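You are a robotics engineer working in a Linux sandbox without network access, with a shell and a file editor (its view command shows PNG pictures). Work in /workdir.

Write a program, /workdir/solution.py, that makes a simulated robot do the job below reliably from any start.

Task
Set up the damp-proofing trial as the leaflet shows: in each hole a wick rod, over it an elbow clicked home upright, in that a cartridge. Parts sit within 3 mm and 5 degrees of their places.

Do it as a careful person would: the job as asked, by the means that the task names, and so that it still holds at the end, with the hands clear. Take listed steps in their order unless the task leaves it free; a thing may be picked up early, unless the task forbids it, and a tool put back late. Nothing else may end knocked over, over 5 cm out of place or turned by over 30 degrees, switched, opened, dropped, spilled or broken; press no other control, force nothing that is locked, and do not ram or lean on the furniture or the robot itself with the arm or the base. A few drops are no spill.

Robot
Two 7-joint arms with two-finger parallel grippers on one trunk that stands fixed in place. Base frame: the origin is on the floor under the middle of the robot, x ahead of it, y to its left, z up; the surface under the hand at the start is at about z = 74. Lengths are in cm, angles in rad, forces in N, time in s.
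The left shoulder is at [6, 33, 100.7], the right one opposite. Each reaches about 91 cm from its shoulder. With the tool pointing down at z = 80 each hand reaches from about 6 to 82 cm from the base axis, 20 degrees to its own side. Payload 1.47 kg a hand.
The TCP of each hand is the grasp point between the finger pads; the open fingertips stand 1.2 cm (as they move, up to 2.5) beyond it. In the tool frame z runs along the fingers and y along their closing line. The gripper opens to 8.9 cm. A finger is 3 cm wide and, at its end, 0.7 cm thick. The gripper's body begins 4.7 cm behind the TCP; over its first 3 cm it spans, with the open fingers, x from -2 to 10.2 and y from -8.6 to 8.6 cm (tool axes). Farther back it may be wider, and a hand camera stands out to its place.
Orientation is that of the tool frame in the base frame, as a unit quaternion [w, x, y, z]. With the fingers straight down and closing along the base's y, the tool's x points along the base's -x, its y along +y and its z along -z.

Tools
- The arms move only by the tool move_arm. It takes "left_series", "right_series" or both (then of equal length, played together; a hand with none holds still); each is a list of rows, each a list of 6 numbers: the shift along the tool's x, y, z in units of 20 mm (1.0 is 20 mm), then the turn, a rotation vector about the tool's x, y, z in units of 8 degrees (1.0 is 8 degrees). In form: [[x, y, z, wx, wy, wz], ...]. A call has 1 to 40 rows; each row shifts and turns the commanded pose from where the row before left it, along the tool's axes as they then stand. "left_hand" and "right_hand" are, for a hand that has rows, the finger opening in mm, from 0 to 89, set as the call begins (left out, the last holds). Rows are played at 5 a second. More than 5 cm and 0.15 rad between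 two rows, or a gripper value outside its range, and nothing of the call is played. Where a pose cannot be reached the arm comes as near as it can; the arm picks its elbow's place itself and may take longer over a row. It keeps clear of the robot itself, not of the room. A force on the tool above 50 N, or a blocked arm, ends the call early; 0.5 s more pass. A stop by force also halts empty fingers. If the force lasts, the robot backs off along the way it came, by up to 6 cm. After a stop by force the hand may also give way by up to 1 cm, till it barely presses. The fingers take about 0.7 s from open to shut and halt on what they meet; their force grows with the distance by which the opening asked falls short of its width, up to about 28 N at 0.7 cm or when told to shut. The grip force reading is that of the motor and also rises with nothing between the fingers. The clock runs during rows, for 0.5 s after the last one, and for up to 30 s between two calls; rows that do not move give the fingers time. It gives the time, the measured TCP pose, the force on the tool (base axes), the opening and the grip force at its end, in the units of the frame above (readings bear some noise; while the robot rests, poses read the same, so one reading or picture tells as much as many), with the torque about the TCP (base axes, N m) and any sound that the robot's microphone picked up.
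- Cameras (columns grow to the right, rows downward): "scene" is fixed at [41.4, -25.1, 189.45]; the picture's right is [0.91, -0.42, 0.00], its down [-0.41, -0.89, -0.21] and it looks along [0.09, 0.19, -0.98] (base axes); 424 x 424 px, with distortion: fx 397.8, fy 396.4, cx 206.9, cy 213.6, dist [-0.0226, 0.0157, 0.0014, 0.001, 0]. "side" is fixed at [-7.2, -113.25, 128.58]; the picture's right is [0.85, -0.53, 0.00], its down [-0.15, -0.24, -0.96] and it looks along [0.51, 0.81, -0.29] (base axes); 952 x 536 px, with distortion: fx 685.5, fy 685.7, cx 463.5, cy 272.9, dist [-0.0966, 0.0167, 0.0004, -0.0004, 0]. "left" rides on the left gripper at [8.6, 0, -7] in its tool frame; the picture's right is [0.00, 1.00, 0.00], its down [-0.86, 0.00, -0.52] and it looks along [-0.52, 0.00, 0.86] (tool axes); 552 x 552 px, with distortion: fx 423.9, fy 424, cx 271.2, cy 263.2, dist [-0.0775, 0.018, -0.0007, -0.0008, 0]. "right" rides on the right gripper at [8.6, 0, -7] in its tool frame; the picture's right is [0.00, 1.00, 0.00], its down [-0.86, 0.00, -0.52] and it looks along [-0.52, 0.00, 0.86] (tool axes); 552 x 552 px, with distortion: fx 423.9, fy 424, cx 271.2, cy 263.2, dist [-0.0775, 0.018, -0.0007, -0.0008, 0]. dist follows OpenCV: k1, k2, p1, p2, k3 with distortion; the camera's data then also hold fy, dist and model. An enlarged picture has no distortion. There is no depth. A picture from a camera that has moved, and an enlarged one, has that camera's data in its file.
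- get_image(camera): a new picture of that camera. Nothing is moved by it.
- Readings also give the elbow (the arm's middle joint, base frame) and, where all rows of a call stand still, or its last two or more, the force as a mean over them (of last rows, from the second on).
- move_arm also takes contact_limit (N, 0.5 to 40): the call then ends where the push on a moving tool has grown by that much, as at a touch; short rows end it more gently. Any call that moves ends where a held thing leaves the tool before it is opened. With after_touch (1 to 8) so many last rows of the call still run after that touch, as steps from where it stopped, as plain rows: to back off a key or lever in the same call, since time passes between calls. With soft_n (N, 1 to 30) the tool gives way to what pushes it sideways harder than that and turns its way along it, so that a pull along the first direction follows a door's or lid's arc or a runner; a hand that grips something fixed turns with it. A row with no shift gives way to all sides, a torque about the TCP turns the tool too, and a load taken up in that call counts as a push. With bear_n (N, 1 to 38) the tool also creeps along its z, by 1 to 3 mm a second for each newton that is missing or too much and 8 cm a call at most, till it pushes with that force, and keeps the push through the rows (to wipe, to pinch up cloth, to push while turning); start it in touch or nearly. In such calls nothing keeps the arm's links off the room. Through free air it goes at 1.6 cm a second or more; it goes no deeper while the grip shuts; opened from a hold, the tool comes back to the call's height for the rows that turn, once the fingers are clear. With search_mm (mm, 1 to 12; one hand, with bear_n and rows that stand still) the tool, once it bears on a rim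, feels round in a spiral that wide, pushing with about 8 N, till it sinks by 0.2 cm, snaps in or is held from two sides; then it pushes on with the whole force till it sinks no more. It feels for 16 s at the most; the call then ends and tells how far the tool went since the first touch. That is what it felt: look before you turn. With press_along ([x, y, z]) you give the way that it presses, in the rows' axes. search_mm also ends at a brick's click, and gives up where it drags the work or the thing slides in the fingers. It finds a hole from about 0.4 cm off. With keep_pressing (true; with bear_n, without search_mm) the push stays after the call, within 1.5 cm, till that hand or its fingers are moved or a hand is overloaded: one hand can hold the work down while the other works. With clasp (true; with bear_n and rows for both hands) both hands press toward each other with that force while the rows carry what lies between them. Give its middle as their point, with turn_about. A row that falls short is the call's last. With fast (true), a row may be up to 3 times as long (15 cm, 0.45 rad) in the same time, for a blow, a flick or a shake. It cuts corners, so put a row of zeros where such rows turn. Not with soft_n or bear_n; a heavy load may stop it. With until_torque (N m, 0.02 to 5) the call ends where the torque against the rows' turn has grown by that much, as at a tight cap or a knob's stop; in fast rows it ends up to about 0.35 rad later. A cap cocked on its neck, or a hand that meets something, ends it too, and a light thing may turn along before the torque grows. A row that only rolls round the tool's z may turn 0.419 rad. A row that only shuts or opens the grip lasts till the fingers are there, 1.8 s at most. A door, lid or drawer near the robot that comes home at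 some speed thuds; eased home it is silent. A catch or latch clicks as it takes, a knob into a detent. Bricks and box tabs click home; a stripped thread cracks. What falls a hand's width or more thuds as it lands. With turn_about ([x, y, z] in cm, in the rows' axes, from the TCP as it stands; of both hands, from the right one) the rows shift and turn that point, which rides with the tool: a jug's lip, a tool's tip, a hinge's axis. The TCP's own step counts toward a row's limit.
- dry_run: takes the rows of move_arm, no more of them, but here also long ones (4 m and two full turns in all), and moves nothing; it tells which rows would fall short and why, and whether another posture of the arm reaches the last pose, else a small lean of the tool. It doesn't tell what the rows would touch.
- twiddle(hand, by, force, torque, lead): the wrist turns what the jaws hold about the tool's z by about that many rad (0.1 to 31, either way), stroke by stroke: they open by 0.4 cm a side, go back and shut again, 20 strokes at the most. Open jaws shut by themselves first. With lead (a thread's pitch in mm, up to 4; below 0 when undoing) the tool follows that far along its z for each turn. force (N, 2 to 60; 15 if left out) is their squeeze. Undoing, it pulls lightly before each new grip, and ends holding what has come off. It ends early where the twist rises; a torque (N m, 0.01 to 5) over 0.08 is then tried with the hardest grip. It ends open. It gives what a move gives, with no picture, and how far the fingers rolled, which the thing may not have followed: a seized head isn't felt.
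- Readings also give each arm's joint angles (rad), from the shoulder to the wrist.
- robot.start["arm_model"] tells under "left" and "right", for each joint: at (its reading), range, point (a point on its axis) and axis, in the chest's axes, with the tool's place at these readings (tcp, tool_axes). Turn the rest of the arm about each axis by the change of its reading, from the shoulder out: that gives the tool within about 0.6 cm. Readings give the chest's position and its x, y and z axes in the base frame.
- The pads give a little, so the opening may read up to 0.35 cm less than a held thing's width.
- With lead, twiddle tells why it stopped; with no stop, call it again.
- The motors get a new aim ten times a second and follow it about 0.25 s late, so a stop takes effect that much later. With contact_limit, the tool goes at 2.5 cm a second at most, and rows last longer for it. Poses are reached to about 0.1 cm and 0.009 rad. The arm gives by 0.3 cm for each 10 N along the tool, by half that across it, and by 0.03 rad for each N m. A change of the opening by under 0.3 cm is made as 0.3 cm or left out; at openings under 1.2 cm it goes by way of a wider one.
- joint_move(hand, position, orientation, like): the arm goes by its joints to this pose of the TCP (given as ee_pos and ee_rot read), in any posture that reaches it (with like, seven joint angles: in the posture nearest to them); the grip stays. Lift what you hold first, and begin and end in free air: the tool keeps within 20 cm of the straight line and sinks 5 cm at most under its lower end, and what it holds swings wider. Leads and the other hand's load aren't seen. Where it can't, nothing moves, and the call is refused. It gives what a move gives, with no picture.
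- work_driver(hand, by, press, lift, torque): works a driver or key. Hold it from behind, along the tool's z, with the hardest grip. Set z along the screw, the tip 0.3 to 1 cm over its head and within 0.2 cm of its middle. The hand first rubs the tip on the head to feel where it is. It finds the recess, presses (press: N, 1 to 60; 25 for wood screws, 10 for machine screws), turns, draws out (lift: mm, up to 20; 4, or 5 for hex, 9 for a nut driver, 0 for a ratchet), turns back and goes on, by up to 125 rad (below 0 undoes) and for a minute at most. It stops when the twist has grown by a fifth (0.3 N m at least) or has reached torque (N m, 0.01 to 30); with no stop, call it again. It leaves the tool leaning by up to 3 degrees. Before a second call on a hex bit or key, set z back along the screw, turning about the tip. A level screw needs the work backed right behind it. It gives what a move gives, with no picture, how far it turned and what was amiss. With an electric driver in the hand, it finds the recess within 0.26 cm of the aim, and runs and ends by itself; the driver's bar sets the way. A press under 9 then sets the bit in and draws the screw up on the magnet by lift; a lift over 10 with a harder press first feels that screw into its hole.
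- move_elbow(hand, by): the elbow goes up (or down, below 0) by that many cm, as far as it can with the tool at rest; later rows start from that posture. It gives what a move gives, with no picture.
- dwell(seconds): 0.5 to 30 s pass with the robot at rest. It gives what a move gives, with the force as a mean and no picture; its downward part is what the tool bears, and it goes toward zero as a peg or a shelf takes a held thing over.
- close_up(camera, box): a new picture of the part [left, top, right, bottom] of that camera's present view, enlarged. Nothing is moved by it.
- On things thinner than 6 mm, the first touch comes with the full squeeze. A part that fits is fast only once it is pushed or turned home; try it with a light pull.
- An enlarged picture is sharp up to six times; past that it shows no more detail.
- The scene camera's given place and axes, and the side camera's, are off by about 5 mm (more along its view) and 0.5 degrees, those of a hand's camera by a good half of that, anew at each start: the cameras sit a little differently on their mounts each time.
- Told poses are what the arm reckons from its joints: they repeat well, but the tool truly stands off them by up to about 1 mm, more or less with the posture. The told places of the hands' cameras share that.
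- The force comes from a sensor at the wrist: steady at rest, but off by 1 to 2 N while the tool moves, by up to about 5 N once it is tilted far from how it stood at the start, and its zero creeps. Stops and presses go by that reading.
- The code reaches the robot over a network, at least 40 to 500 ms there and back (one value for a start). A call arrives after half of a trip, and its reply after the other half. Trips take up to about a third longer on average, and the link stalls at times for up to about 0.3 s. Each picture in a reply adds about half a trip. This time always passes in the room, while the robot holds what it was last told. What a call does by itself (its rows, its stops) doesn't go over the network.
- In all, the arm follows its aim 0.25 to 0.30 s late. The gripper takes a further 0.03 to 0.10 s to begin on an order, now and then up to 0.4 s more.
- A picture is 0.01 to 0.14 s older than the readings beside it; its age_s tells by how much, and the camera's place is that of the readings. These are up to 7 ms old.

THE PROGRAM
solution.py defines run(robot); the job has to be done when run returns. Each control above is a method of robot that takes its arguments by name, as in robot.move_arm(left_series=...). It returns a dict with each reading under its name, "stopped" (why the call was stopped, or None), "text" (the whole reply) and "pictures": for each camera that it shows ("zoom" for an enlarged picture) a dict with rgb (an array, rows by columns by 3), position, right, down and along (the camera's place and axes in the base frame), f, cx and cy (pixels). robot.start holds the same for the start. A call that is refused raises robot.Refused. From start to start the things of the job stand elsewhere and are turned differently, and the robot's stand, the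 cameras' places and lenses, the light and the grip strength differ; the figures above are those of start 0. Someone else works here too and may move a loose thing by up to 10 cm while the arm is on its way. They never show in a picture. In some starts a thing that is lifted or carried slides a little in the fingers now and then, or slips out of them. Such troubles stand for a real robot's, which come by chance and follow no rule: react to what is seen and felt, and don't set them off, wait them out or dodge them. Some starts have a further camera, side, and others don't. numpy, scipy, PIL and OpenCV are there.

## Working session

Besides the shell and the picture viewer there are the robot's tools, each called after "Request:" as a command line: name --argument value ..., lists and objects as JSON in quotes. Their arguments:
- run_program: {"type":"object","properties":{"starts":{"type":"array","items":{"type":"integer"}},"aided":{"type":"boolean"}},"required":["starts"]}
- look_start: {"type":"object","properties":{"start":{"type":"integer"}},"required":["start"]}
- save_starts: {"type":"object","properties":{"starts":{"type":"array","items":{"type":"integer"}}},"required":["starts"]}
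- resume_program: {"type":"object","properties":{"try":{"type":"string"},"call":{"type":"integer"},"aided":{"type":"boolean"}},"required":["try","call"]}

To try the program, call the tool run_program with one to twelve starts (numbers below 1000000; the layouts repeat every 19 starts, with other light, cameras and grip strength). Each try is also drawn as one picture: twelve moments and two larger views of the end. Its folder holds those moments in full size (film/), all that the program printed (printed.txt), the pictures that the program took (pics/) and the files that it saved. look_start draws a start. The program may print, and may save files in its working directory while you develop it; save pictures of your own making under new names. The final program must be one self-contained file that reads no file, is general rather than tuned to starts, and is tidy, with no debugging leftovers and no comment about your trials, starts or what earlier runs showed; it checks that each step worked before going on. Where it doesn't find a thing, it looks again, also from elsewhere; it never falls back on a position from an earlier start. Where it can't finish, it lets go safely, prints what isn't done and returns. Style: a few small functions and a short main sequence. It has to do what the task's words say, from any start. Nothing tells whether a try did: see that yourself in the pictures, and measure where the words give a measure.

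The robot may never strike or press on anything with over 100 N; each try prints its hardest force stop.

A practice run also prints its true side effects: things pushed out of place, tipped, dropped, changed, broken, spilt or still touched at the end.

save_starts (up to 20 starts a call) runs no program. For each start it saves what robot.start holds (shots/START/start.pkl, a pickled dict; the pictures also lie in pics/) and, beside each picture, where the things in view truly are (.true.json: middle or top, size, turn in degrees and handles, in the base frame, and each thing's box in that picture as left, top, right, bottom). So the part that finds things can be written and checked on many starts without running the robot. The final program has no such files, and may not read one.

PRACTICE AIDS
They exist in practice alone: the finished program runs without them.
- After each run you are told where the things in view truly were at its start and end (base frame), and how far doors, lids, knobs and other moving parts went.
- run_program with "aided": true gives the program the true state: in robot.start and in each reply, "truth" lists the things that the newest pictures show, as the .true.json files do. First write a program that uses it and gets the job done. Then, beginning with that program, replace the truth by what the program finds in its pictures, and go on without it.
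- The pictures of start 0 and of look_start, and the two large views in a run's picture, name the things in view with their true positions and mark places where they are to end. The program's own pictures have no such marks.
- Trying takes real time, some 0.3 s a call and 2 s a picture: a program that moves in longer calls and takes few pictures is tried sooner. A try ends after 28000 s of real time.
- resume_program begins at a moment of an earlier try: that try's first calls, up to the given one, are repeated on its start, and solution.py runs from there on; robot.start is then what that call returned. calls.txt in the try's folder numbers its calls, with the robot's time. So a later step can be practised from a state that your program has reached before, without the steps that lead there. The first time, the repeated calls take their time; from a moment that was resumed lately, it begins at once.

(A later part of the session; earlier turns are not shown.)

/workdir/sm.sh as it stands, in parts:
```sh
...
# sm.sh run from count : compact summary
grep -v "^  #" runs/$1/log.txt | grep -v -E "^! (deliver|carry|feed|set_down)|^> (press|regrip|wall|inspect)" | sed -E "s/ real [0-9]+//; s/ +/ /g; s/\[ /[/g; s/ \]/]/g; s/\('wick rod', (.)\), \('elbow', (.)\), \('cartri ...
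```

Request:
run_program --starts '[1,2,3,6,7,8]' --aided true

```text
start 1: the program ran to its end; ended at 1236 s after 661 calls; force stops 0; side effects: none; picture: runs/026_start1/film.png
truly, at the start (base frame, cm): wick rod middle [30.8, 29.1, 76.0], turned -74.0 degrees; fluid cartridge middle [27.3, -25.9, 81.2], turned 77.0 degrees; wick rod middle [32.1, 24.7, 76.0], turned -74.0 degrees; fluid cartridge middle [44.6, 1.1, 81.2], turned -161.0 degrees; wick rod middle [33.3, 20.5, 76.0], turned -74.0 degrees; fluid cartridge middle [44.8, -22.1, 81.6], turned -89.0 degrees; wick rod middle [34.5, 16.2, 76.0], turned -74.0 degrees; fluid cartridge middle [41.4, -30.4, 81.2], turned 124.0 degrees; wick rod middle [35.7, 11.9, 76.0], turned -74.0 degrees; fluid cartridge middle [44.8, -11.1, 81.2], turned -66.0 degrees; feed elbow middle [34.4, 58.0, 76.5], turned -63.0 degrees; feed elbow middle [30.9, 46.2, 76.5], turned -95.0 degrees; feed elbow middle [38.8, 36.8, 76.5], turned -105.0 degrees; feed elbow middle [44.8, 51.2, 76.5], turned -86.0 degrees; feed elbow middle [40.4, 45.6, 76.5], turned -97.0 degrees; wick rest middle [33.3, 20.5, 74.9], turned -74.0 degrees
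truly, at the end (base frame, cm): wick rod middle [53.7, -7.0, 80.9], turned -90.0 degrees; fluid cartridge middle [46.3, 33.0, 89.5], turned 152.0 degrees; wick rod middle [53.8, 3.0, 80.9], turned -90.0 degrees; fluid cartridge middle [46.3, -7.1, 89.5], turned 173.0 degrees; wick rod middle [53.8, 33.0, 80.9], turned -90.0 degrees; fluid cartridge middle [46.4, 22.9, 89.5], turned -44.0 degrees; wick rod middle [53.8, 23.0, 80.9], turned -90.0 degrees; fluid cartridge middle [46.3, 13.0, 89.5], turned 168.0 degrees; wick rod middle [53.8, 13.0, 80.9], turned -90.0 degrees; fluid cartridge middle [46.3, 3.0, 89.5], turned -51.0 degrees; feed elbow middle [48.5, 3.0, 82.3], turned -90.0 degrees; feed elbow middle [48.5, 13.0, 82.3], turned -90.0 degrees; feed elbow middle [48.5, 23.0, 82.3], turned -90.0 degrees; feed elbow middle [48.5, -7.0, 82.3], turned -90.0 degrees; feed elbow middle [48.5, 33.0, 82.3], turned -90.0 degrees
Setback: stopped in row 5 (right hand): the held thing left 
Setback: the elbow is not where it was
Setback: the elbow has slid too far in the fingers

start 2: the program ran to its end; ended at 1225 s after 735 calls; force stops 0; side effects: none; picture: runs/026_start2/film.png
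truly, at the start (base frame, cm): wick rod middle [39.4, 14.7, 76.0], turned -101.0 degrees; fluid cartridge middle [43.2, -14.8, 81.2], turned 63.0 degrees; wick rod middle [38.5, 10.3, 76.0], turned -101.0 degrees; fluid cartridge middle [35.2, -17.4, 81.2], turned -39.0 degrees; wick rod middle [37.7, 6.0, 76.0], turned -101.0 degrees; fluid cartridge middle [68.4, -9.2, 81.2], turned -88.0 degrees; wick rod middle [36.8, 1.6, 76.0], turned -101.0 degrees; fluid cartridge middle [45.1, -8.3, 76.1], turned 91.0 degrees; wick rod middle [35.9, -2.8, 76.0], turned -101.0 degrees; fluid cartridge middle [46.3, -41.0, 81.2], turned -60.0 degrees; feed elbow middle [45.1, 49.6, 76.5], turned -111.0 degrees; feed elbow middle [37.8, 37.7, 76.5], turned -74.0 degrees; feed elbow middle [41.2, 25.9, 76.5], turned -99.0 degrees; feed elbow middle [58.8, 41.0, 76.5], turned -73.0 degrees; feed elbow middle [49.4, 32.0, 76.5], turned -102.0 degrees; wick rest middle [37.7, 5.9, 74.9], turned -101.0 degrees
truly, at the end (base frame, cm): wick rod middle [58.7, -7.0, 80.9], turned -90.0 degrees; fluid cartridge middle [51.3, -17.0, 89.5], turned 54.0 degrees; wick rod middle [58.8, 3.0, 80.9], turned -90.0 degrees; fluid cartridge middle [51.3, -7.1, 89.5], turned -38.0 degrees; wick rod middle [58.8, 13.0, 80.9], turned -90.0 degrees; fluid cartridge middle [51.3, 23.0, 89.5], turned -45.0 degrees; wick rod middle [58.8, -17.0, 80.9], turned 90.0 degrees; fluid cartridge middle [51.3, 12.9, 89.4], turned -66.0 degrees; wick rod middle [58.8, 23.0, 80.9], turned -90.0 degrees; fluid cartridge middle [51.3, 3.0, 89.5], turned -15.0 degrees; feed elbow middle [53.5, -17.0, 82.3], turned -90.0 degrees; feed elbow middle [53.5, 3.0, 82.3], turned -90.0 degrees; feed elbow middle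 [53.5, 13.0, 82.3], turned -90.0 degrees; feed elbow middle [53.5, -7.0, 82.3], turned -90.0 degrees; feed elbow middle [53.5, 23.0, 82.3], turned -90.0 degrees

start 3: the program ran to its end; ended at 1392 s after 833 calls; force stops 0; side effects: none; picture: runs/026_start3/film.png
truly, at the start (base frame, cm): wick rod middle [45.6, 12.4, 76.0], turned -92.0 degrees; fluid cartridge middle [55.8, 6.8, 81.2], turned 33.0 degrees; wick rod middle [45.4, 7.9, 76.0], turned -92.0 degrees; fluid cartridge middle [46.2, -14.4, 81.2], turned 8.0 degrees; wick rod middle [45.2, 3.5, 76.0], turned -92.0 degrees; fluid cartridge middle [53.5, -11.4, 81.2], turned -6.0 degrees; wick rod middle [45.1, -1.0, 76.0], turned -92.0 degrees; fluid cartridge middle [44.6, -31.9, 81.2], turned 90.0 degrees; wick rod middle [44.9, -5.5, 76.0], turned -92.0 degrees; fluid cartridge middle [65.7, -17.4, 81.2], turned 33.0 degrees; feed elbow middle [50.8, 58.6, 76.5], turned -60.0 degrees; feed elbow middle [40.5, 49.4, 76.5], turned -116.0 degrees; feed elbow middle [40.8, 36.3, 76.5], turned -103.0 degrees; feed elbow middle [64.6, 54.5, 76.5], turned -77.0 degrees; feed elbow middle [60.1, 44.4, 76.5], turned -76.0 degrees; cartridge block middle [54.0, -23.0, 75.4], turned -90.0 degrees
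truly, at the end (base frame, cm): wick rod middle [63.8, 13.0, 80.9], turned -90.0 degrees; fluid cartridge middle [56.3, -6.9, 89.5], turned 122.0 degrees; wick rod middle [63.8, 23.0, 80.9], turned -90.0 degrees; fluid cartridge middle [56.3, 3.0, 89.4], turned 15.0 degrees; wick rod middle [63.8, 33.0, 80.9], turned -90.0 degrees; fluid cartridge middle [56.3, 13.0, 89.5], turned 11.0 degrees; wick rod middle [63.8, -7.0, 80.9], turned -90.0 degrees; fluid cartridge middle [56.2, 32.9, 89.5], turned 150.0 degrees; wick rod middle [63.8, 3.0, 80.9], turned -90.0 degrees; fluid cartridge middle [56.3, 23.0, 89.5], turned 18.0 degrees; feed elbow middle [58.5, 33.0, 82.3], turned -90.0 degrees; feed elbow middle [58.5, 23.0, 82.3], turned -90.0 degrees; feed elbow middle [58.5, 13.0, 82.3], turned -90.0 degrees; feed elbow middle [58.5, 3.0, 82.3], turned -90.0 degrees; feed elbow middle [58.5, -7.0, 82.3], turned -90.0 degrees
Setback: stopped in row 9 (left hand): the held thing left t
Setback: stopped in row 4 (right hand): the held thing left 
Setback: stopped in row 13 (right hand): the held thing left

start 6: the program ran to its end; ended at 1276 s after 756 calls; force stops 0; side effects: none; picture: runs/026_start6/film.png
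truly, at the start (base frame, cm): wick rod middle [39.9, 21.8, 76.0], turned -122.0 degrees; fluid cartridge middle [26.2, -35.0, 81.2], turned -172.0 degrees; wick rod middle [37.6, 18.0, 76.0], turned -122.0 degrees; fluid cartridge middle [66.9, -20.2, 81.2], turned 36.0 degrees; wick rod middle [35.3, 14.3, 76.0], turned -122.0 degrees; fluid cartridge middle [68.5, -34.8, 81.2], turned 27.0 degrees; wick rod middle [32.9, 10.5, 76.0], turned -122.0 degrees; fluid cartridge middle [55.2, -26.9, 81.2], turned 23.0 degrees; wick rod middle [30.5, 6.7, 76.0], turned -122.0 degrees; fluid cartridge middle [42.3, -18.1, 81.2], turned 153.0 degrees; feed elbow middle [43.9, 45.8, 76.5], turned -82.0 degrees; feed elbow middle [30.0, 36.4, 76.5], turned -93.0 degrees; feed elbow middle [29.8, 30.2, 76.5], turned -80.0 degrees; feed elbow middle [51.5, 40.3, 76.5], turned -96.0 degrees; feed elbow middle [40.7, 35.0, 76.5], turned -102.0 degrees; wick rest middle [35.2, 14.2, 74.9], turned -122.0 degrees
truly, at the end (base frame, cm): wick rod middle [53.8, -7.0, 80.9], turned -90.0 degrees; fluid cartridge middle [46.3, 3.0, 89.5], turned -127.0 degrees; wick rod middle [53.8, 23.0, 80.9], turned 90.0 degrees; fluid cartridge middle [46.4, 23.1, 89.5], turned 76.0 degrees; wick rod middle [53.8, -17.0, 80.9], turned 91.0 degrees; fluid cartridge middle [46.3, -17.0, 89.5], turned 57.0 degrees; wick rod middle [53.8, 13.0, 80.9], turned -90.0 degrees; fluid cartridge middle [46.3, 12.9, 89.5], turned 79.0 degrees; wick rod middle [53.8, 3.0, 80.9], turned -90.0 degrees; fluid cartridge middle [46.3, -7.0, 89.5], turned 167.0 degrees; feed elbow middle [48.5, 13.0, 82.3], turned -90.0 degrees; feed elbow middle [48.5, -17.0, 82.3], turned -90.0 degrees; feed elbow middle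 [48.5, -7.0, 82.3], turned -90.0 degrees; feed elbow middle [48.5, 23.0, 82.3], turned -90.0 degrees; feed elbow middle [48.5, 3.0, 82.3], turned -90.0 degrees; cartridge block middle [44.3, -33.8, 75.4], turned -90.0 degrees

start 7: the program ran to its end; ended at 2188 s after 1008 calls; force stops 0; side effects: none; picture: runs/026_start7/film.png
truly, at the start (base frame, cm): wick rod middle [35.8, 13.7, 76.0], turned -72.0 degrees; fluid cartridge middle [29.0, -31.3, 81.2], turned 14.0 degrees; wick rod middle [37.2, 9.4, 76.0], turned -72.0 degrees; fluid cartridge middle [66.4, -5.4, 81.2], turned -33.0 degrees; wick rod middle [38.6, 5.3, 76.0], turned -72.0 degrees; fluid cartridge middle [32.1, -16.7, 81.2], turned -84.0 degrees; wick rod middle [39.9, 1.0, 76.0], turned -72.0 degrees; fluid cartridge middle [78.7, -28.2, 81.2], turned 1.0 degrees; wick rod middle [41.3, -3.3, 76.0], turned -72.0 degrees; fluid cartridge middle [39.6, -19.7, 81.2], turned -178.0 degrees; feed elbow middle [30.5, 44.6, 76.5], turned -116.0 degrees; feed elbow middle [42.5, 27.5, 76.5], turned -87.0 degrees; feed elbow middle [32.2, 35.4, 76.5], turned -113.0 degrees; feed elbow middle [55.8, 35.7, 76.5], turned -94.0 degrees; feed elbow middle [46.6, 36.3, 76.5], turned -83.0 degrees; wick rest middle [38.6, 5.2, 74.9], turned -72.0 degrees
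truly, at the end (base frame, cm): 
Setback: out of reach
Setback: a part has gone from its place
Setback: stopped in row 9 (left hand): the held thing left t
SKIP cartridge 0 no cartridge can be taken

start 8: the program ran to its end; ended at 1235 s after 765 calls; force stops 0; side effects: none; picture: runs/026_start8/film.png
truly, at the start (base frame, cm): wick rod middle [35.9, 6.6, 76.0], turned -82.0 degrees; fluid cartridge middle [65.8, -49.3, 81.2], turned -50.0 degrees; wick rod middle [36.5, 2.2, 76.0], turned -82.0 degrees; fluid cartridge middle [72.6, -30.4, 81.2], turned 55.0 degrees; wick rod middle [37.1, -2.2, 76.0], turned -82.0 degrees; fluid cartridge middle [48.7, -7.2, 81.2], turned -47.0 degrees; wick rod middle [37.8, -6.6, 76.0], turned -82.0 degrees; fluid cartridge middle [46.8, -50.3, 81.2], turned -140.0 degrees; wick rod middle [38.5, -11.1, 76.0], turned -82.0 degrees; fluid cartridge middle [35.3, -47.7, 81.2], turned -11.0 degrees; feed elbow middle [46.1, 40.0, 76.5], turned -63.0 degrees; feed elbow middle [35.6, 30.4, 76.5], turned -104.0 degrees; feed elbow middle [39.9, 17.4, 76.5], turned -114.0 degrees; feed elbow middle [50.0, 33.0, 76.5], turned -89.0 degrees; feed elbow middle [49.2, 19.1, 76.5], turned -79.0 degrees; wick rest middle [37.2, -2.2, 74.9], turned -82.0 degrees
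truly, at the end (base frame, cm): wick rod middle [58.7, 18.0, 80.9], turned -90.0 degrees; fluid cartridge middle [51.2, -22.0, 89.5], turned -20.0 degrees; wick rod middle [58.8, -12.0, 80.9], turned -90.0 degrees; fluid cartridge middle [51.2, 17.9, 89.4], turned 100.0 degrees; wick rod middle [58.7, 8.0, 80.9], turned -90.0 degrees; fluid cartridge middle [51.3, 8.0, 89.5], turned -34.0 degrees; wick rod middle [58.8, -22.0, 80.9], turned -90.0 degrees; fluid cartridge middle [51.2, -12.0, 89.5], turned -95.0 degrees; wick rod middle [58.8, -2.0, 80.9], turned -90.0 degrees; fluid cartridge middle [51.2, -2.0, 89.5], turned 34.0 degrees; feed elbow middle [53.5, -2.0, 82.3], turned -90.0 degrees; feed elbow middle [53.5, -22.0, 82.3], turned -90.0 degrees; feed elbow middle [53.5, 8.0, 82.3], turned -90.0 degrees; feed elbow middle [53.5, -12.0, 82.3], turned -90.0 degrees; feed elbow middle [53.5, 18.0, 82.3], turned -90.0 degrees
Setback: stopped (left hand): the held thing left the tool; 
Setback: stopped in row 7 (right hand): the held thing left
```

```bash
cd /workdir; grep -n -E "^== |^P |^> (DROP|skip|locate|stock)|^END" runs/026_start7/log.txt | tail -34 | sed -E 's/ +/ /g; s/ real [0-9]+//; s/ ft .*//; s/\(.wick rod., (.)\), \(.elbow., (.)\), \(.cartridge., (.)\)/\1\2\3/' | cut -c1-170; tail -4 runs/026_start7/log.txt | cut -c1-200
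```

```text
468:> DROP at [35.11 44.51 82.53]
471:P Setback: dropped for the test
485:> locate elbow 3 shot 70 known propped False est-true [ 0.03 -0.04 -0. ] axis [ 0.64 -0.77 0. ] true [35.7, 44.1, 76.5] yaw -140.0 tilt 90
486:> stock [555]
487:== t834 left elbow at [35.72 44.07 76.55] -> 3 grip 0 [-50.3 4. -0. ] [0.1 3.9 0.1] open 4.35 4.35
513:== t882 left elbow at [32.28 35.41 76.55] -> 2 grip 0 [-22.9 4. 0. ] [0.1 3.9 0.1] open 4.35 4.35
550:== t951 left elbow at [55.84 35.78 76.55] -> [34.58 26.9 75.17] grip 14 [-92.8 45. 0. ] [-89.9 44.9 -0.1] open 4.7 4.7
557:P Setback: a part has gone from its place
570:> locate cartridge 3 shot 81 patch [36.88 67.11 77. ] None
615:> locate cartridge 3 shot 93 known propped False est-true [-0.01 -0.09 0.04] axis [-0. 0. 1.] true [78.7, -28.2, 81.2] yaw 1.0 tilt 0
616:> stock [555]
619:== t1103 left elbow at [46.65 36.31 76.56] -> [34.58 26.9 75.17] grip 11 [-52.4 -0. 0. ] [-59.9 -0.1 -0. ] open 4.7 4.7
634:P Setback: stopped in row 9 (left hand): the held thing left the tool; the commanded pose is now the measured one
648:> locate elbow 3 shot 99 known propped False est-true [ 0.1 -0.01 0. ] axis [1. 0.05 0. ] true [40.5, 29.8, 76.5] yaw -87.0 tilt 90
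649:> stock [555]
650:== t1155 left elbow at [40.59 29.79 76.55] -> [34.58 26.9 75.17] grip 5 [123. 0. -0.] [120.1 0.1 0. ] open 4.7 4.7
672:== t1190 left elbow at [36.86 26.91 76.55] -> 1 grip 0 [0.1 3.9 0.1] [0.1 3.9 0.1] open 4.35 4.35
699:== t1235 left elbow at [55.84 35.78 76.55] -> [ 36.69 -17.09 75.17] grip 15 [ 87.2 -45. -0. ] [ 90.1 -44.9 0.1] open 4.7 4.7
722:== t1277 left elbow at [ 38.98 -17.09 76.55] -> 0 grip 0 [0.1 3.9 0.1] [0.1 3.9 0.1] open 4.35 4.35
747:== t1316 left cartridge at [66.38 -5.36 81.23] -> 4 grip 2 [150. -15. 0.] [165.1 -14.9 -0.1] open 6.2 6.2
781:== t1377 right cartridge at [ 28.95 -31.4 81.24] -> 3 grip 0 [75. -0. 0.] [120.1 0.1 0. ] open 6.2 6.2
813:== t1429 right cartridge at [ 78.69 -28.29 81.22] -> 2 grip 2 [180. -15. 0.] [-135. -14.9 -0. ] open 5.2 6.2
849:== t1489 right cartridge at [ 43.41 -49.63 76.08] -> 1 grip 3 [-86.7 -60. -0. ] [-30. 30. -0.1] open 6.2 6.2
880:== t1543 right cartridge at [ 28.87 -54.8 76.1 ] -> 0 grip 3 [ 36.7 -60. -0. ] [90. 30. 0.1] open 6.2 6.2
896:> DROP at [ 44.53 -22.47 100.35]
899:P Setback: dropped for the test
913:> locate cartridge 3 shot 133 patch [ 43.69 -23.8 77. ] propped True est [ 43.89 -23.47 81.22]
914:> stock [555]
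970:> stock [555]
1027:> stock [555]
1084:> stock [555]
1085:P SKIP cartridge 0 no cartridge can be taken
1086:> skip at shot 175
1088:END t2188 cpu 253
P SKIP cartridge 0 no cartridge can be taken
> skip at shot 175
  #1008 t2188 l J [ 23.98  50.02 112.01] [89.8 -0.2 -0.1] F [0.4 0.4 0.6] T [-0.08  0.07  0.  ] g 8.88 j3,7 [-0.26 -2.08] 
END t2188 real 1720 cpu 253
```

View /workdir/runs/026_start7/film.png

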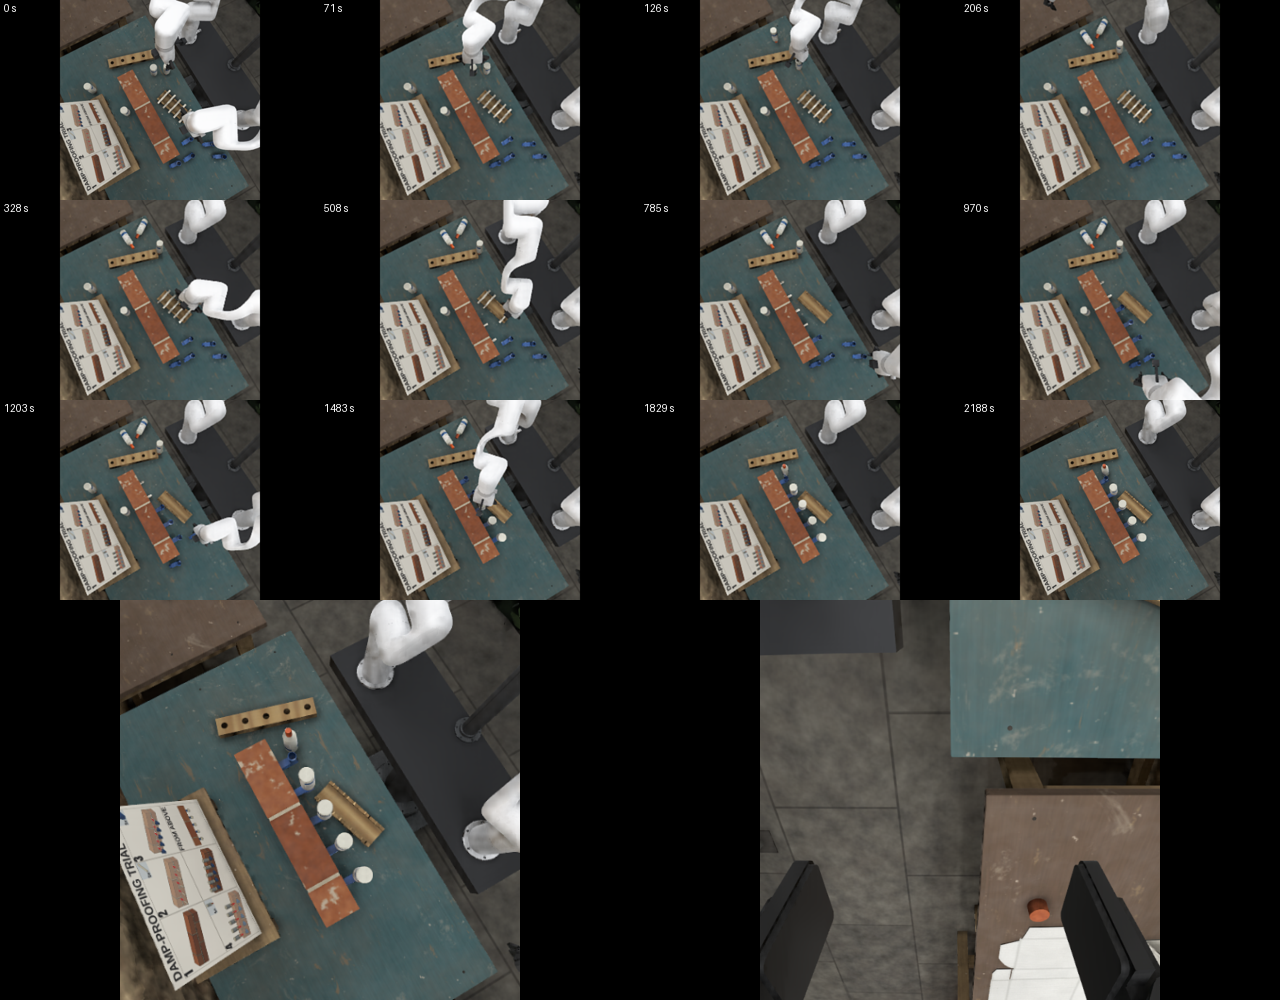

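```bash
cd /workdir && ls && wc -l src/*.py
```

```text
base.py
build.py
cam.py
data.py
dbg.py
ed.py
kin.py
mont.py
pics
runs
seg.py
shots
shots.py
sm.sh
solution.py
src
start0
t1.py
t10.py
t11.py
t12.py
t13.py
t14.py
t15.py
t16.py
t17.py
t18.py
t19.py
t2.py
t20.py
t21.py
t22.py
t23.py
t24.py
t25.py
t26.py
t27.py
t28.py
t29.py
t3.py
t30.py
t31.py
t32.py
t33.py
t34.py
t35.py
t36.py
t37.py
t38.py
t39.py
t4.py
t40.py
t41.py
t42.py
t43.py
t5.py
t6.py
t7.py
t8.py
t9.py
truth.py
v
walls.py
   97 src/a_geom.py
   95 src/b_shapes.py
  143 src/c_view.py
   25 src/collect.py
   81 src/d_kinds.py
  289 src/e_bench.py
  218 src/f_arm.py
  267 src/g_plan.py
  148 src/h_moves.py
  309 src/i_job.py
   64 src/kin_tmp.py
 1736 total
```

```bash
cd /workdir && cat src/i_job.py
```

```text
# ---------------------------------------------------------------- handling one part

SNUG, LOOSE = (0.1, 0.03, 0.1, 0.2, 0.5, 0.2), (0.6, 0.03, 0.6, 0.3, 6, 0.3)
SLIDES = [frame()] + [shift(x, 0, z) @ spin("y", turn) for x in (-0.7, 0.7) for z in (-0.7, 0.7) for turn in (-14, 0, 14)]
LEANS = [frame()] + [spin(axis, turn) for axis in "xy" for turn in (-2, 2)]
NUDGES = [(0, 0), (0, 0.25), (0, -0.25), (0.25, 0), (-0.25, 0), (0, 0.5), (0, -0.5)]
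BORE_DEPTH, BORE_PLAY, MAX_OVERHANG, MAX_LEAN, MAX_RISE = 1.4, 0.22, 4.65, 1.6, 0.2


def check_pick(move):
    """Look at the thing to be taken; gives the hand's pose for that."""
    bench, thing, missing = move.bench, move.thing, move.bench.missing()
    bench.observe([move.arm.look()])
    if thing in bench.things and thing.match < 0.4:
        bench.things.remove(thing)
    grasp = thing.pose @ move.pick.turn @ move.grip.pose
    if thing not in bench.things or distance(grasp, move.pick.pose) > 1.5 or angle(grasp, move.pick.pose) > 10:
        raise Setback(f"the {move.kind.name} is not where it was")
    insist(bench.missing() > missing and "a part has gone from its place")
    if bench.room(approach(grasp), hand_skin(round(move.pick.opening, 1)), [thing]) < 0.1:
        raise Setback(f"no room at the {move.kind.name}")
    return grasp


def line_up(move):
    """Come to hover over the thing, until two looks agree on its place; gives the hand's pose for taking it."""
    fly(move.bench, move.arm, back_off(move.pick.pose, HOVER))
    move.arm.jaws(move.pick.opening)
    grasp = check_pick(move)
    for _ in range(3):
        travel(move.bench, move.arm, back_off(grasp, HOVER))
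        before, grasp = grasp, check_pick(move)
        if distance(before, grasp) < 0.4:
            return grasp
    raise Setback(f"the place of the {move.kind.name} is unclear")


def take(move):
    """Close the fingers on the thing."""
    arm, grasp = move.arm, line_up(move)
    move.pick.pose = grasp
    try:
        arm.settle(back_off(grasp, HOVER - 1))
        insist(arm.go(grasp, 1.0, contact_limit=8))
        arm.jaws(0)
        insist(not move.in_hand() and f"the {move.kind.name} was not gripped well")
    except Setback:
        arm.jaws(move.pick.opening)
        arm.go(back_off(grasp, HOVER))
        raise
    move.bench.things.remove(move.thing)


def carry(move):
    """Lift the held part and bring it to just before its goal."""
    bench, arm, ready, ignore = move.bench, move.arm, move.goal.ready(move.hand()), move.drop.ignore
    insist(arm.go(raised(arm.aim, LIFT), 0.6))
    way = not arm.contorted and clear_way(bench, arm, ready, move.skin(), ignore)
    insist(way and arm.follow(way))
    if not way or arm.contorted:
        fly(bench, arm, ready, move.skin(), ignore)
        travel(bench, arm, ready, move.skin(), ignore)


def gauge_grip(move):
    """See how the part sits in the fingers now, for it may have slid; tells whether it was made out."""
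    view, tool, shapes = move.arm.look(), move.arm.pose, [move.kind.shape]
    view.blockers, view.colours["pale"] = (fingers(move.arm.gap, PADS + LINKS[:2]), tool), view.colours["grey"]
    views, pads = [(view, np.zeros_like(view.hidden))], tool @ shift(z=1)
    pose, share = fit(shapes, tool @ move.held, views, SNUG, pads, (6, 4, 3))
    guesses = [fit(shapes, pads @ slide @ shift(z=-1) @ move.held, views, LOOSE, pads, (28, 20, 12, 7, 4, 3)) for slide in SLIDES]
    slid, slid_share = max(guesses, key=lambda guess: guess[1])
    if slid_share > max(0.45, share + 0.14):
        pose, share = fit(shapes, slid, views, LOOSE, pads, (6, 4, 3))
    if share > 0.2:
        move.held = inverse(tool) @ pose
    return share > 0.2


def press(arm, end, direction, limit, beyond, clicks=False):
    """Push toward a pose, yielding sideways, until it clicks, bottoms or is passed; gives the way left and whether it is firm.

    A part has bottomed when it stands still near the pose under clearly more force than it took to slide.
    """
    unloaded, arm.snapped, righted, sliding, before = arm.read("ft_force"), False, 0.0, 0.0, np.inf
    stop = arm.go(end, 0.4, contact_limit=min(8, limit))
    insist(stop and LOST in stop and stop)
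    for _ in range(40):
        force, pose, aim = arm.read("ft_force") - unloaded, arm.pose, arm.aim
        push, left = -force @ direction, (end - pose)[:3, 3] @ direction
        sliding, before = max(sliding, push) if before - left > 0.12 else sliding, left
        firm = arm.snapped or not clicks and (left < 0.22 and push > sliding + 4 or left < 0.5 and push > limit)
        if firm or push > limit or left + beyond < 0.08:
            break
        if angle(pose, end) > 0.5 and righted < 2.5:
            righted += 0.7 * angle(pose, end)
            aim = frame(aim[:3, 3], twist(np.r_[0, 0, 0, 0.7 * turn_between(pose, end)])[:3, :3] @ aim[:3, :3])
        step = np.clip(left - 0.1, 0.3 if beyond and limit > 8 else 0.15, 0.5 if push < limit - 8 else 0.3)
        if arm.go(frame(step * direction + 0.03 * (force + push * direction)) @ aim, 0.25):
            break
    arm.go(frame(-left * direction) @ end)
    return left, firm or arm.snapped


def cramped(move, hand):
    """Whether the hand lacks the room to come to this pose."""
    return move.bench.room(move.goal.passes(hand), hand_skin(move.grip.width), move.drop.ignore) < 0.15


def lay_down(move):
    """Lower the held part until it rests on the table."""
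    gauge_grip(move)
    hand = move.hand()
    if cramped(move, hand) or angle(hand, move.drop.pose) > 40:
        hand = move.drop.pose
    move.arm.settle(move.goal.ready(hand))
    press(move.arm, hand, move.goal.direction, 3, 0.6)


def feed(move):
    """Bring the held part into its hole, or as far as the fingers may go; tells whether it is surely home."""
    bench, arm, goal, kind = move.bench, move.arm, move.goal, move.kind
    across = np.array([bench.wall[:3, 1], np.cross(goal.direction, bench.wall[:3, 1])])
    for nudge in NUDGES:
        seen, hand = gauge_grip(move), frame(nudge @ across) @ move.hand()
        askew = angle(hand, move.drop.pose) > 25 or distance(hand, goal.deepest(hand)) > MAX_OVERHANG
        insist((not seen or askew or cramped(move, hand)) and f"the {kind.name} has slid too far in the fingers")
        arm.settle(goal.ready(hand))
        left, home = press(arm, goal.deepest(hand), goal.direction, kind.force, 0.35 * (kind is not rod), kind is elbow)
        insist(not move.in_hand() and f"the {kind.name} has left the fingers")
        if left < kind.slack:
            return home and kind is not rod
        insist(arm.go(goal.ready(hand), 1.0))
    raise Setback(f"the {kind.name} does not go in")


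def deliver(move):
    """Carry the held part to its goal and let go of it; tells whether it is surely home."""
    carry(move)
    home, thing = lay_down(move) if move.goal.hole is None else feed(move), move.thing
    thing.pose, thing.hole, thing.seen_from, thing.propped = move.target(), move.goal.hole, np.inf, False
    move.bench.things.append(thing)
    move.arm.jaws(move.drop.opening)
    return home


def drooping(move):
    """The pose that a rod sinks to when it is let go part way in its hole."""
    hole = move.target() @ inverse(rod.seat)
    middle = place(inverse(hole) @ move.arm.pose @ move.held, (0, 0, 0))[0] - BORE_DEPTH
    slope = BORE_PLAY / max(2.0, middle + 5.5) * (middle < 0)
    return hole @ shift(BORE_DEPTH, 0, -BORE_PLAY / 2) @ spin("y", -np.degrees(slope)) @ shift(middle)


def regrip(move, pose, grip):
    """Take hold of a part as it sits in its hole, set it straight and press it home."""
    arm, way = move.arm, move.goal.direction
    move.grip, move.held = grip, inverse(grip.pose)
    arm.go(pose @ grip.pose, 1.0, contact_limit=8)
    arm.jaws(0)
    if not move.in_hand():
        arm.jaws(move.drop.opening)
        move.bench.things.remove(move.thing)
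        raise Setback(f"the {move.kind.name} has fallen out")
    arm.go(frame(-way * ((move.hand() - arm.aim)[:3, 3] @ way)) @ move.hand(), 0.3)
    left, firm = press(arm, move.hand(), way, move.kind.force, 0.8)
    arm.jaws(move.drop.opening)
    return firm and left < 0.5


def push_home(move):
    """Push a part that sits in its hole the rest of the way with the closed fingers."""
    arm, way, kind = move.arm, move.goal.direction, move.kind
    tips = place(frame(turn=move.drop.pose[:3, :3]), [(x, 0, fingertip(0)) for x in (-1.49, 1.49)])
    lead = tips[(tips @ way).argmax()] if np.ptp(tips @ way) > 0.3 else tips.mean(0)
    hand = frame(place(move.target(), kind.back) - lead, move.drop.pose[:3, :3])
    behind = frame(-(kind.slack + 1) * way) @ hand
    insist(arm.slide(-way * ((arm.aim - behind)[:3, 3] @ way), contact_limit=12))
    arm.settle(behind)
    arm.jaws(0)
    left, firm = press(arm, hand, way, 38, 0.5, kind is elbow)
    insist(arm.go(behind))
    arm.jaws(move.drop.opening)
    return firm or abs(left) < 0.15


def inspect(move):
    """The pose of a cartridge that stands in its elbow."""
    arm, target = move.arm, move.target()
    insist(arm.go(back_off(target @ move.grip.pose, 4)))
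    view, nozzle = arm.look(), target @ shift(z=2)
    views = [(view, move.bench.hiding(view, cartridge, target, move.thing))]
    guesses = [fit([CARTRIDGE], nozzle @ lean @ shift(z=-2), views, (0.12, 0.12, 0.12, 3, 3, 0.01), nozzle, (7, 5, 3, 3))
               for lean in LEANS]
    pose, share = max(guesses, key=lambda guess: guess[1])
    return pose if share > 0.5 else target


def finish(move, home):
    """Set right what is still amiss with a part that has been let go in its hole."""
    for _ in range(5):
        if not home:
            home = regrip(move, drooping(move), END_GRIP) if move.kind is rod else push_home(move)
            continue
        pose = inspect(move) if move.kind is cartridge else move.target()
        if angle(pose, move.target()) < MAX_LEAN and (pose - move.target())[2, 3] < MAX_RISE:
            return
        home = regrip(move, pose, move.grip)
    insist(not home and f"the {move.kind.name} is not home")


def set_down(move):
    """Put a part that is still in the hand onto a free spot, or else back where it was taken."""
    bench, arm, thing = move.bench, move.arm, move.thing
    spots = free_spots(bench, thing, arm.pose[:3, 3], keep_off=move.kind is cartridge)
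    for posture in (move.kind.postures[0], move.kind.nearest_posture(thing.pose)):
        for goal in table_goals(bench, thing, spots, posture, (0, 90, 270)):
            for drop in sorted(goal.stances(arm, move.grip, []), key=lambda drop: drop.cost + angle(drop.pose, arm.pose) / 200):
                if drop.opening:
                    move.goal, move.drop = goal, drop
                    return deliver(move)
    move.goal, move.drop = Goal(bench, move.kind, thing.pose), move.pick
    return deliver(move)


# ---------------------------------------------------------------- the job

def release(arm):
    """Lower what the hand holds until it rests on something, and let go of it."""
    arm.go(raised(arm.aim, -30), contact_limit=3)
    arm.jaws(min(8.9, arm.gap + 2))


def recover(move, arms):
    """After a setback, put down what is still in the hand and look for what has gone."""
    def holding():
        return move.thing not in move.bench.things and move.in_hand()

    move.thing.setbacks += 1
    move.bench.failures.append(move.drop if holding() else move.pick)
    for _ in range(4):
        try:
            if holding():
                set_down(move)
        except Setback:
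            move.bench.failures += [move.drop] * 2
    if holding():
        release(move.arm)
    take_stock(move.bench, arms, move.arm.pose[:3, 3])


def prepare(bench, arms, move):
    """Clear the way for a move, and take the wall to stand where the moving arm reckons it does."""
    for arm in sorted(arms, key=lambda arm: arm is move.arm):
        if move.goal.hole is not None and arm.wall is None:
            gauge_wall(bench, arms, arm)
    if move.arm.wall is not None:
        bench.wall = move.arm.wall
    make_room(bench, arms, move.arm)


def fill(bench, arms, kind, hole):
    """Get a part of a kind into a hole."""
    goal, searches, bench.failures = Goal(bench, kind, hole=hole), 0, []
    for _ in range(24):
        move = next(filter(None, moves_toward(bench, arms, goal, next((arm for arm in arms if not arm.resting), None))), None)
        if move is None:
            searches, bench.failures = searches + 1, []
            insist(searches > 3 and f"no {kind.name} can be taken")
            take_stock(bench, arms, thorough=True)
            continue
        try:
            prepare(bench, arms, move)
            take(move)
            home = deliver(move)
            if move.goal is goal:
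                return finish(move, home)
        except Setback as setback:
            if move.thing in bench.things and move.thing.hole is not None:
                raise
            print("Setback:", setback)
            recover(move, arms)
    raise Setback("too many setbacks")


def let_go(bench, arms):
    """Put down whatever is still held, and take the hands away."""
    for arm in arms:
        if arm.gap > 0.5 and arm.read("finger_force") > 8:
            release(arm)
    with contextlib.suppress(Setback):
        make_room(bench, arms)


def run(robot):
    arms, bench = [Arm(robot, "left"), Arm(robot, "right")], None
    steps = list(itertools.product(PARTS, reversed(range(len(HOLES)))))
    try:
        bench = survey(arms)
        take_stock(bench, arms)
        while steps:
            fill(bench, arms, *steps[0])
            steps.pop(0)
    except Setback as setback:
        print(f"Stopped ({setback}). Not done:", ", ".join(f"{kind.name} {hole + 1}" for kind, hole in steps))
    if bench:
        let_go(bench, arms)
```

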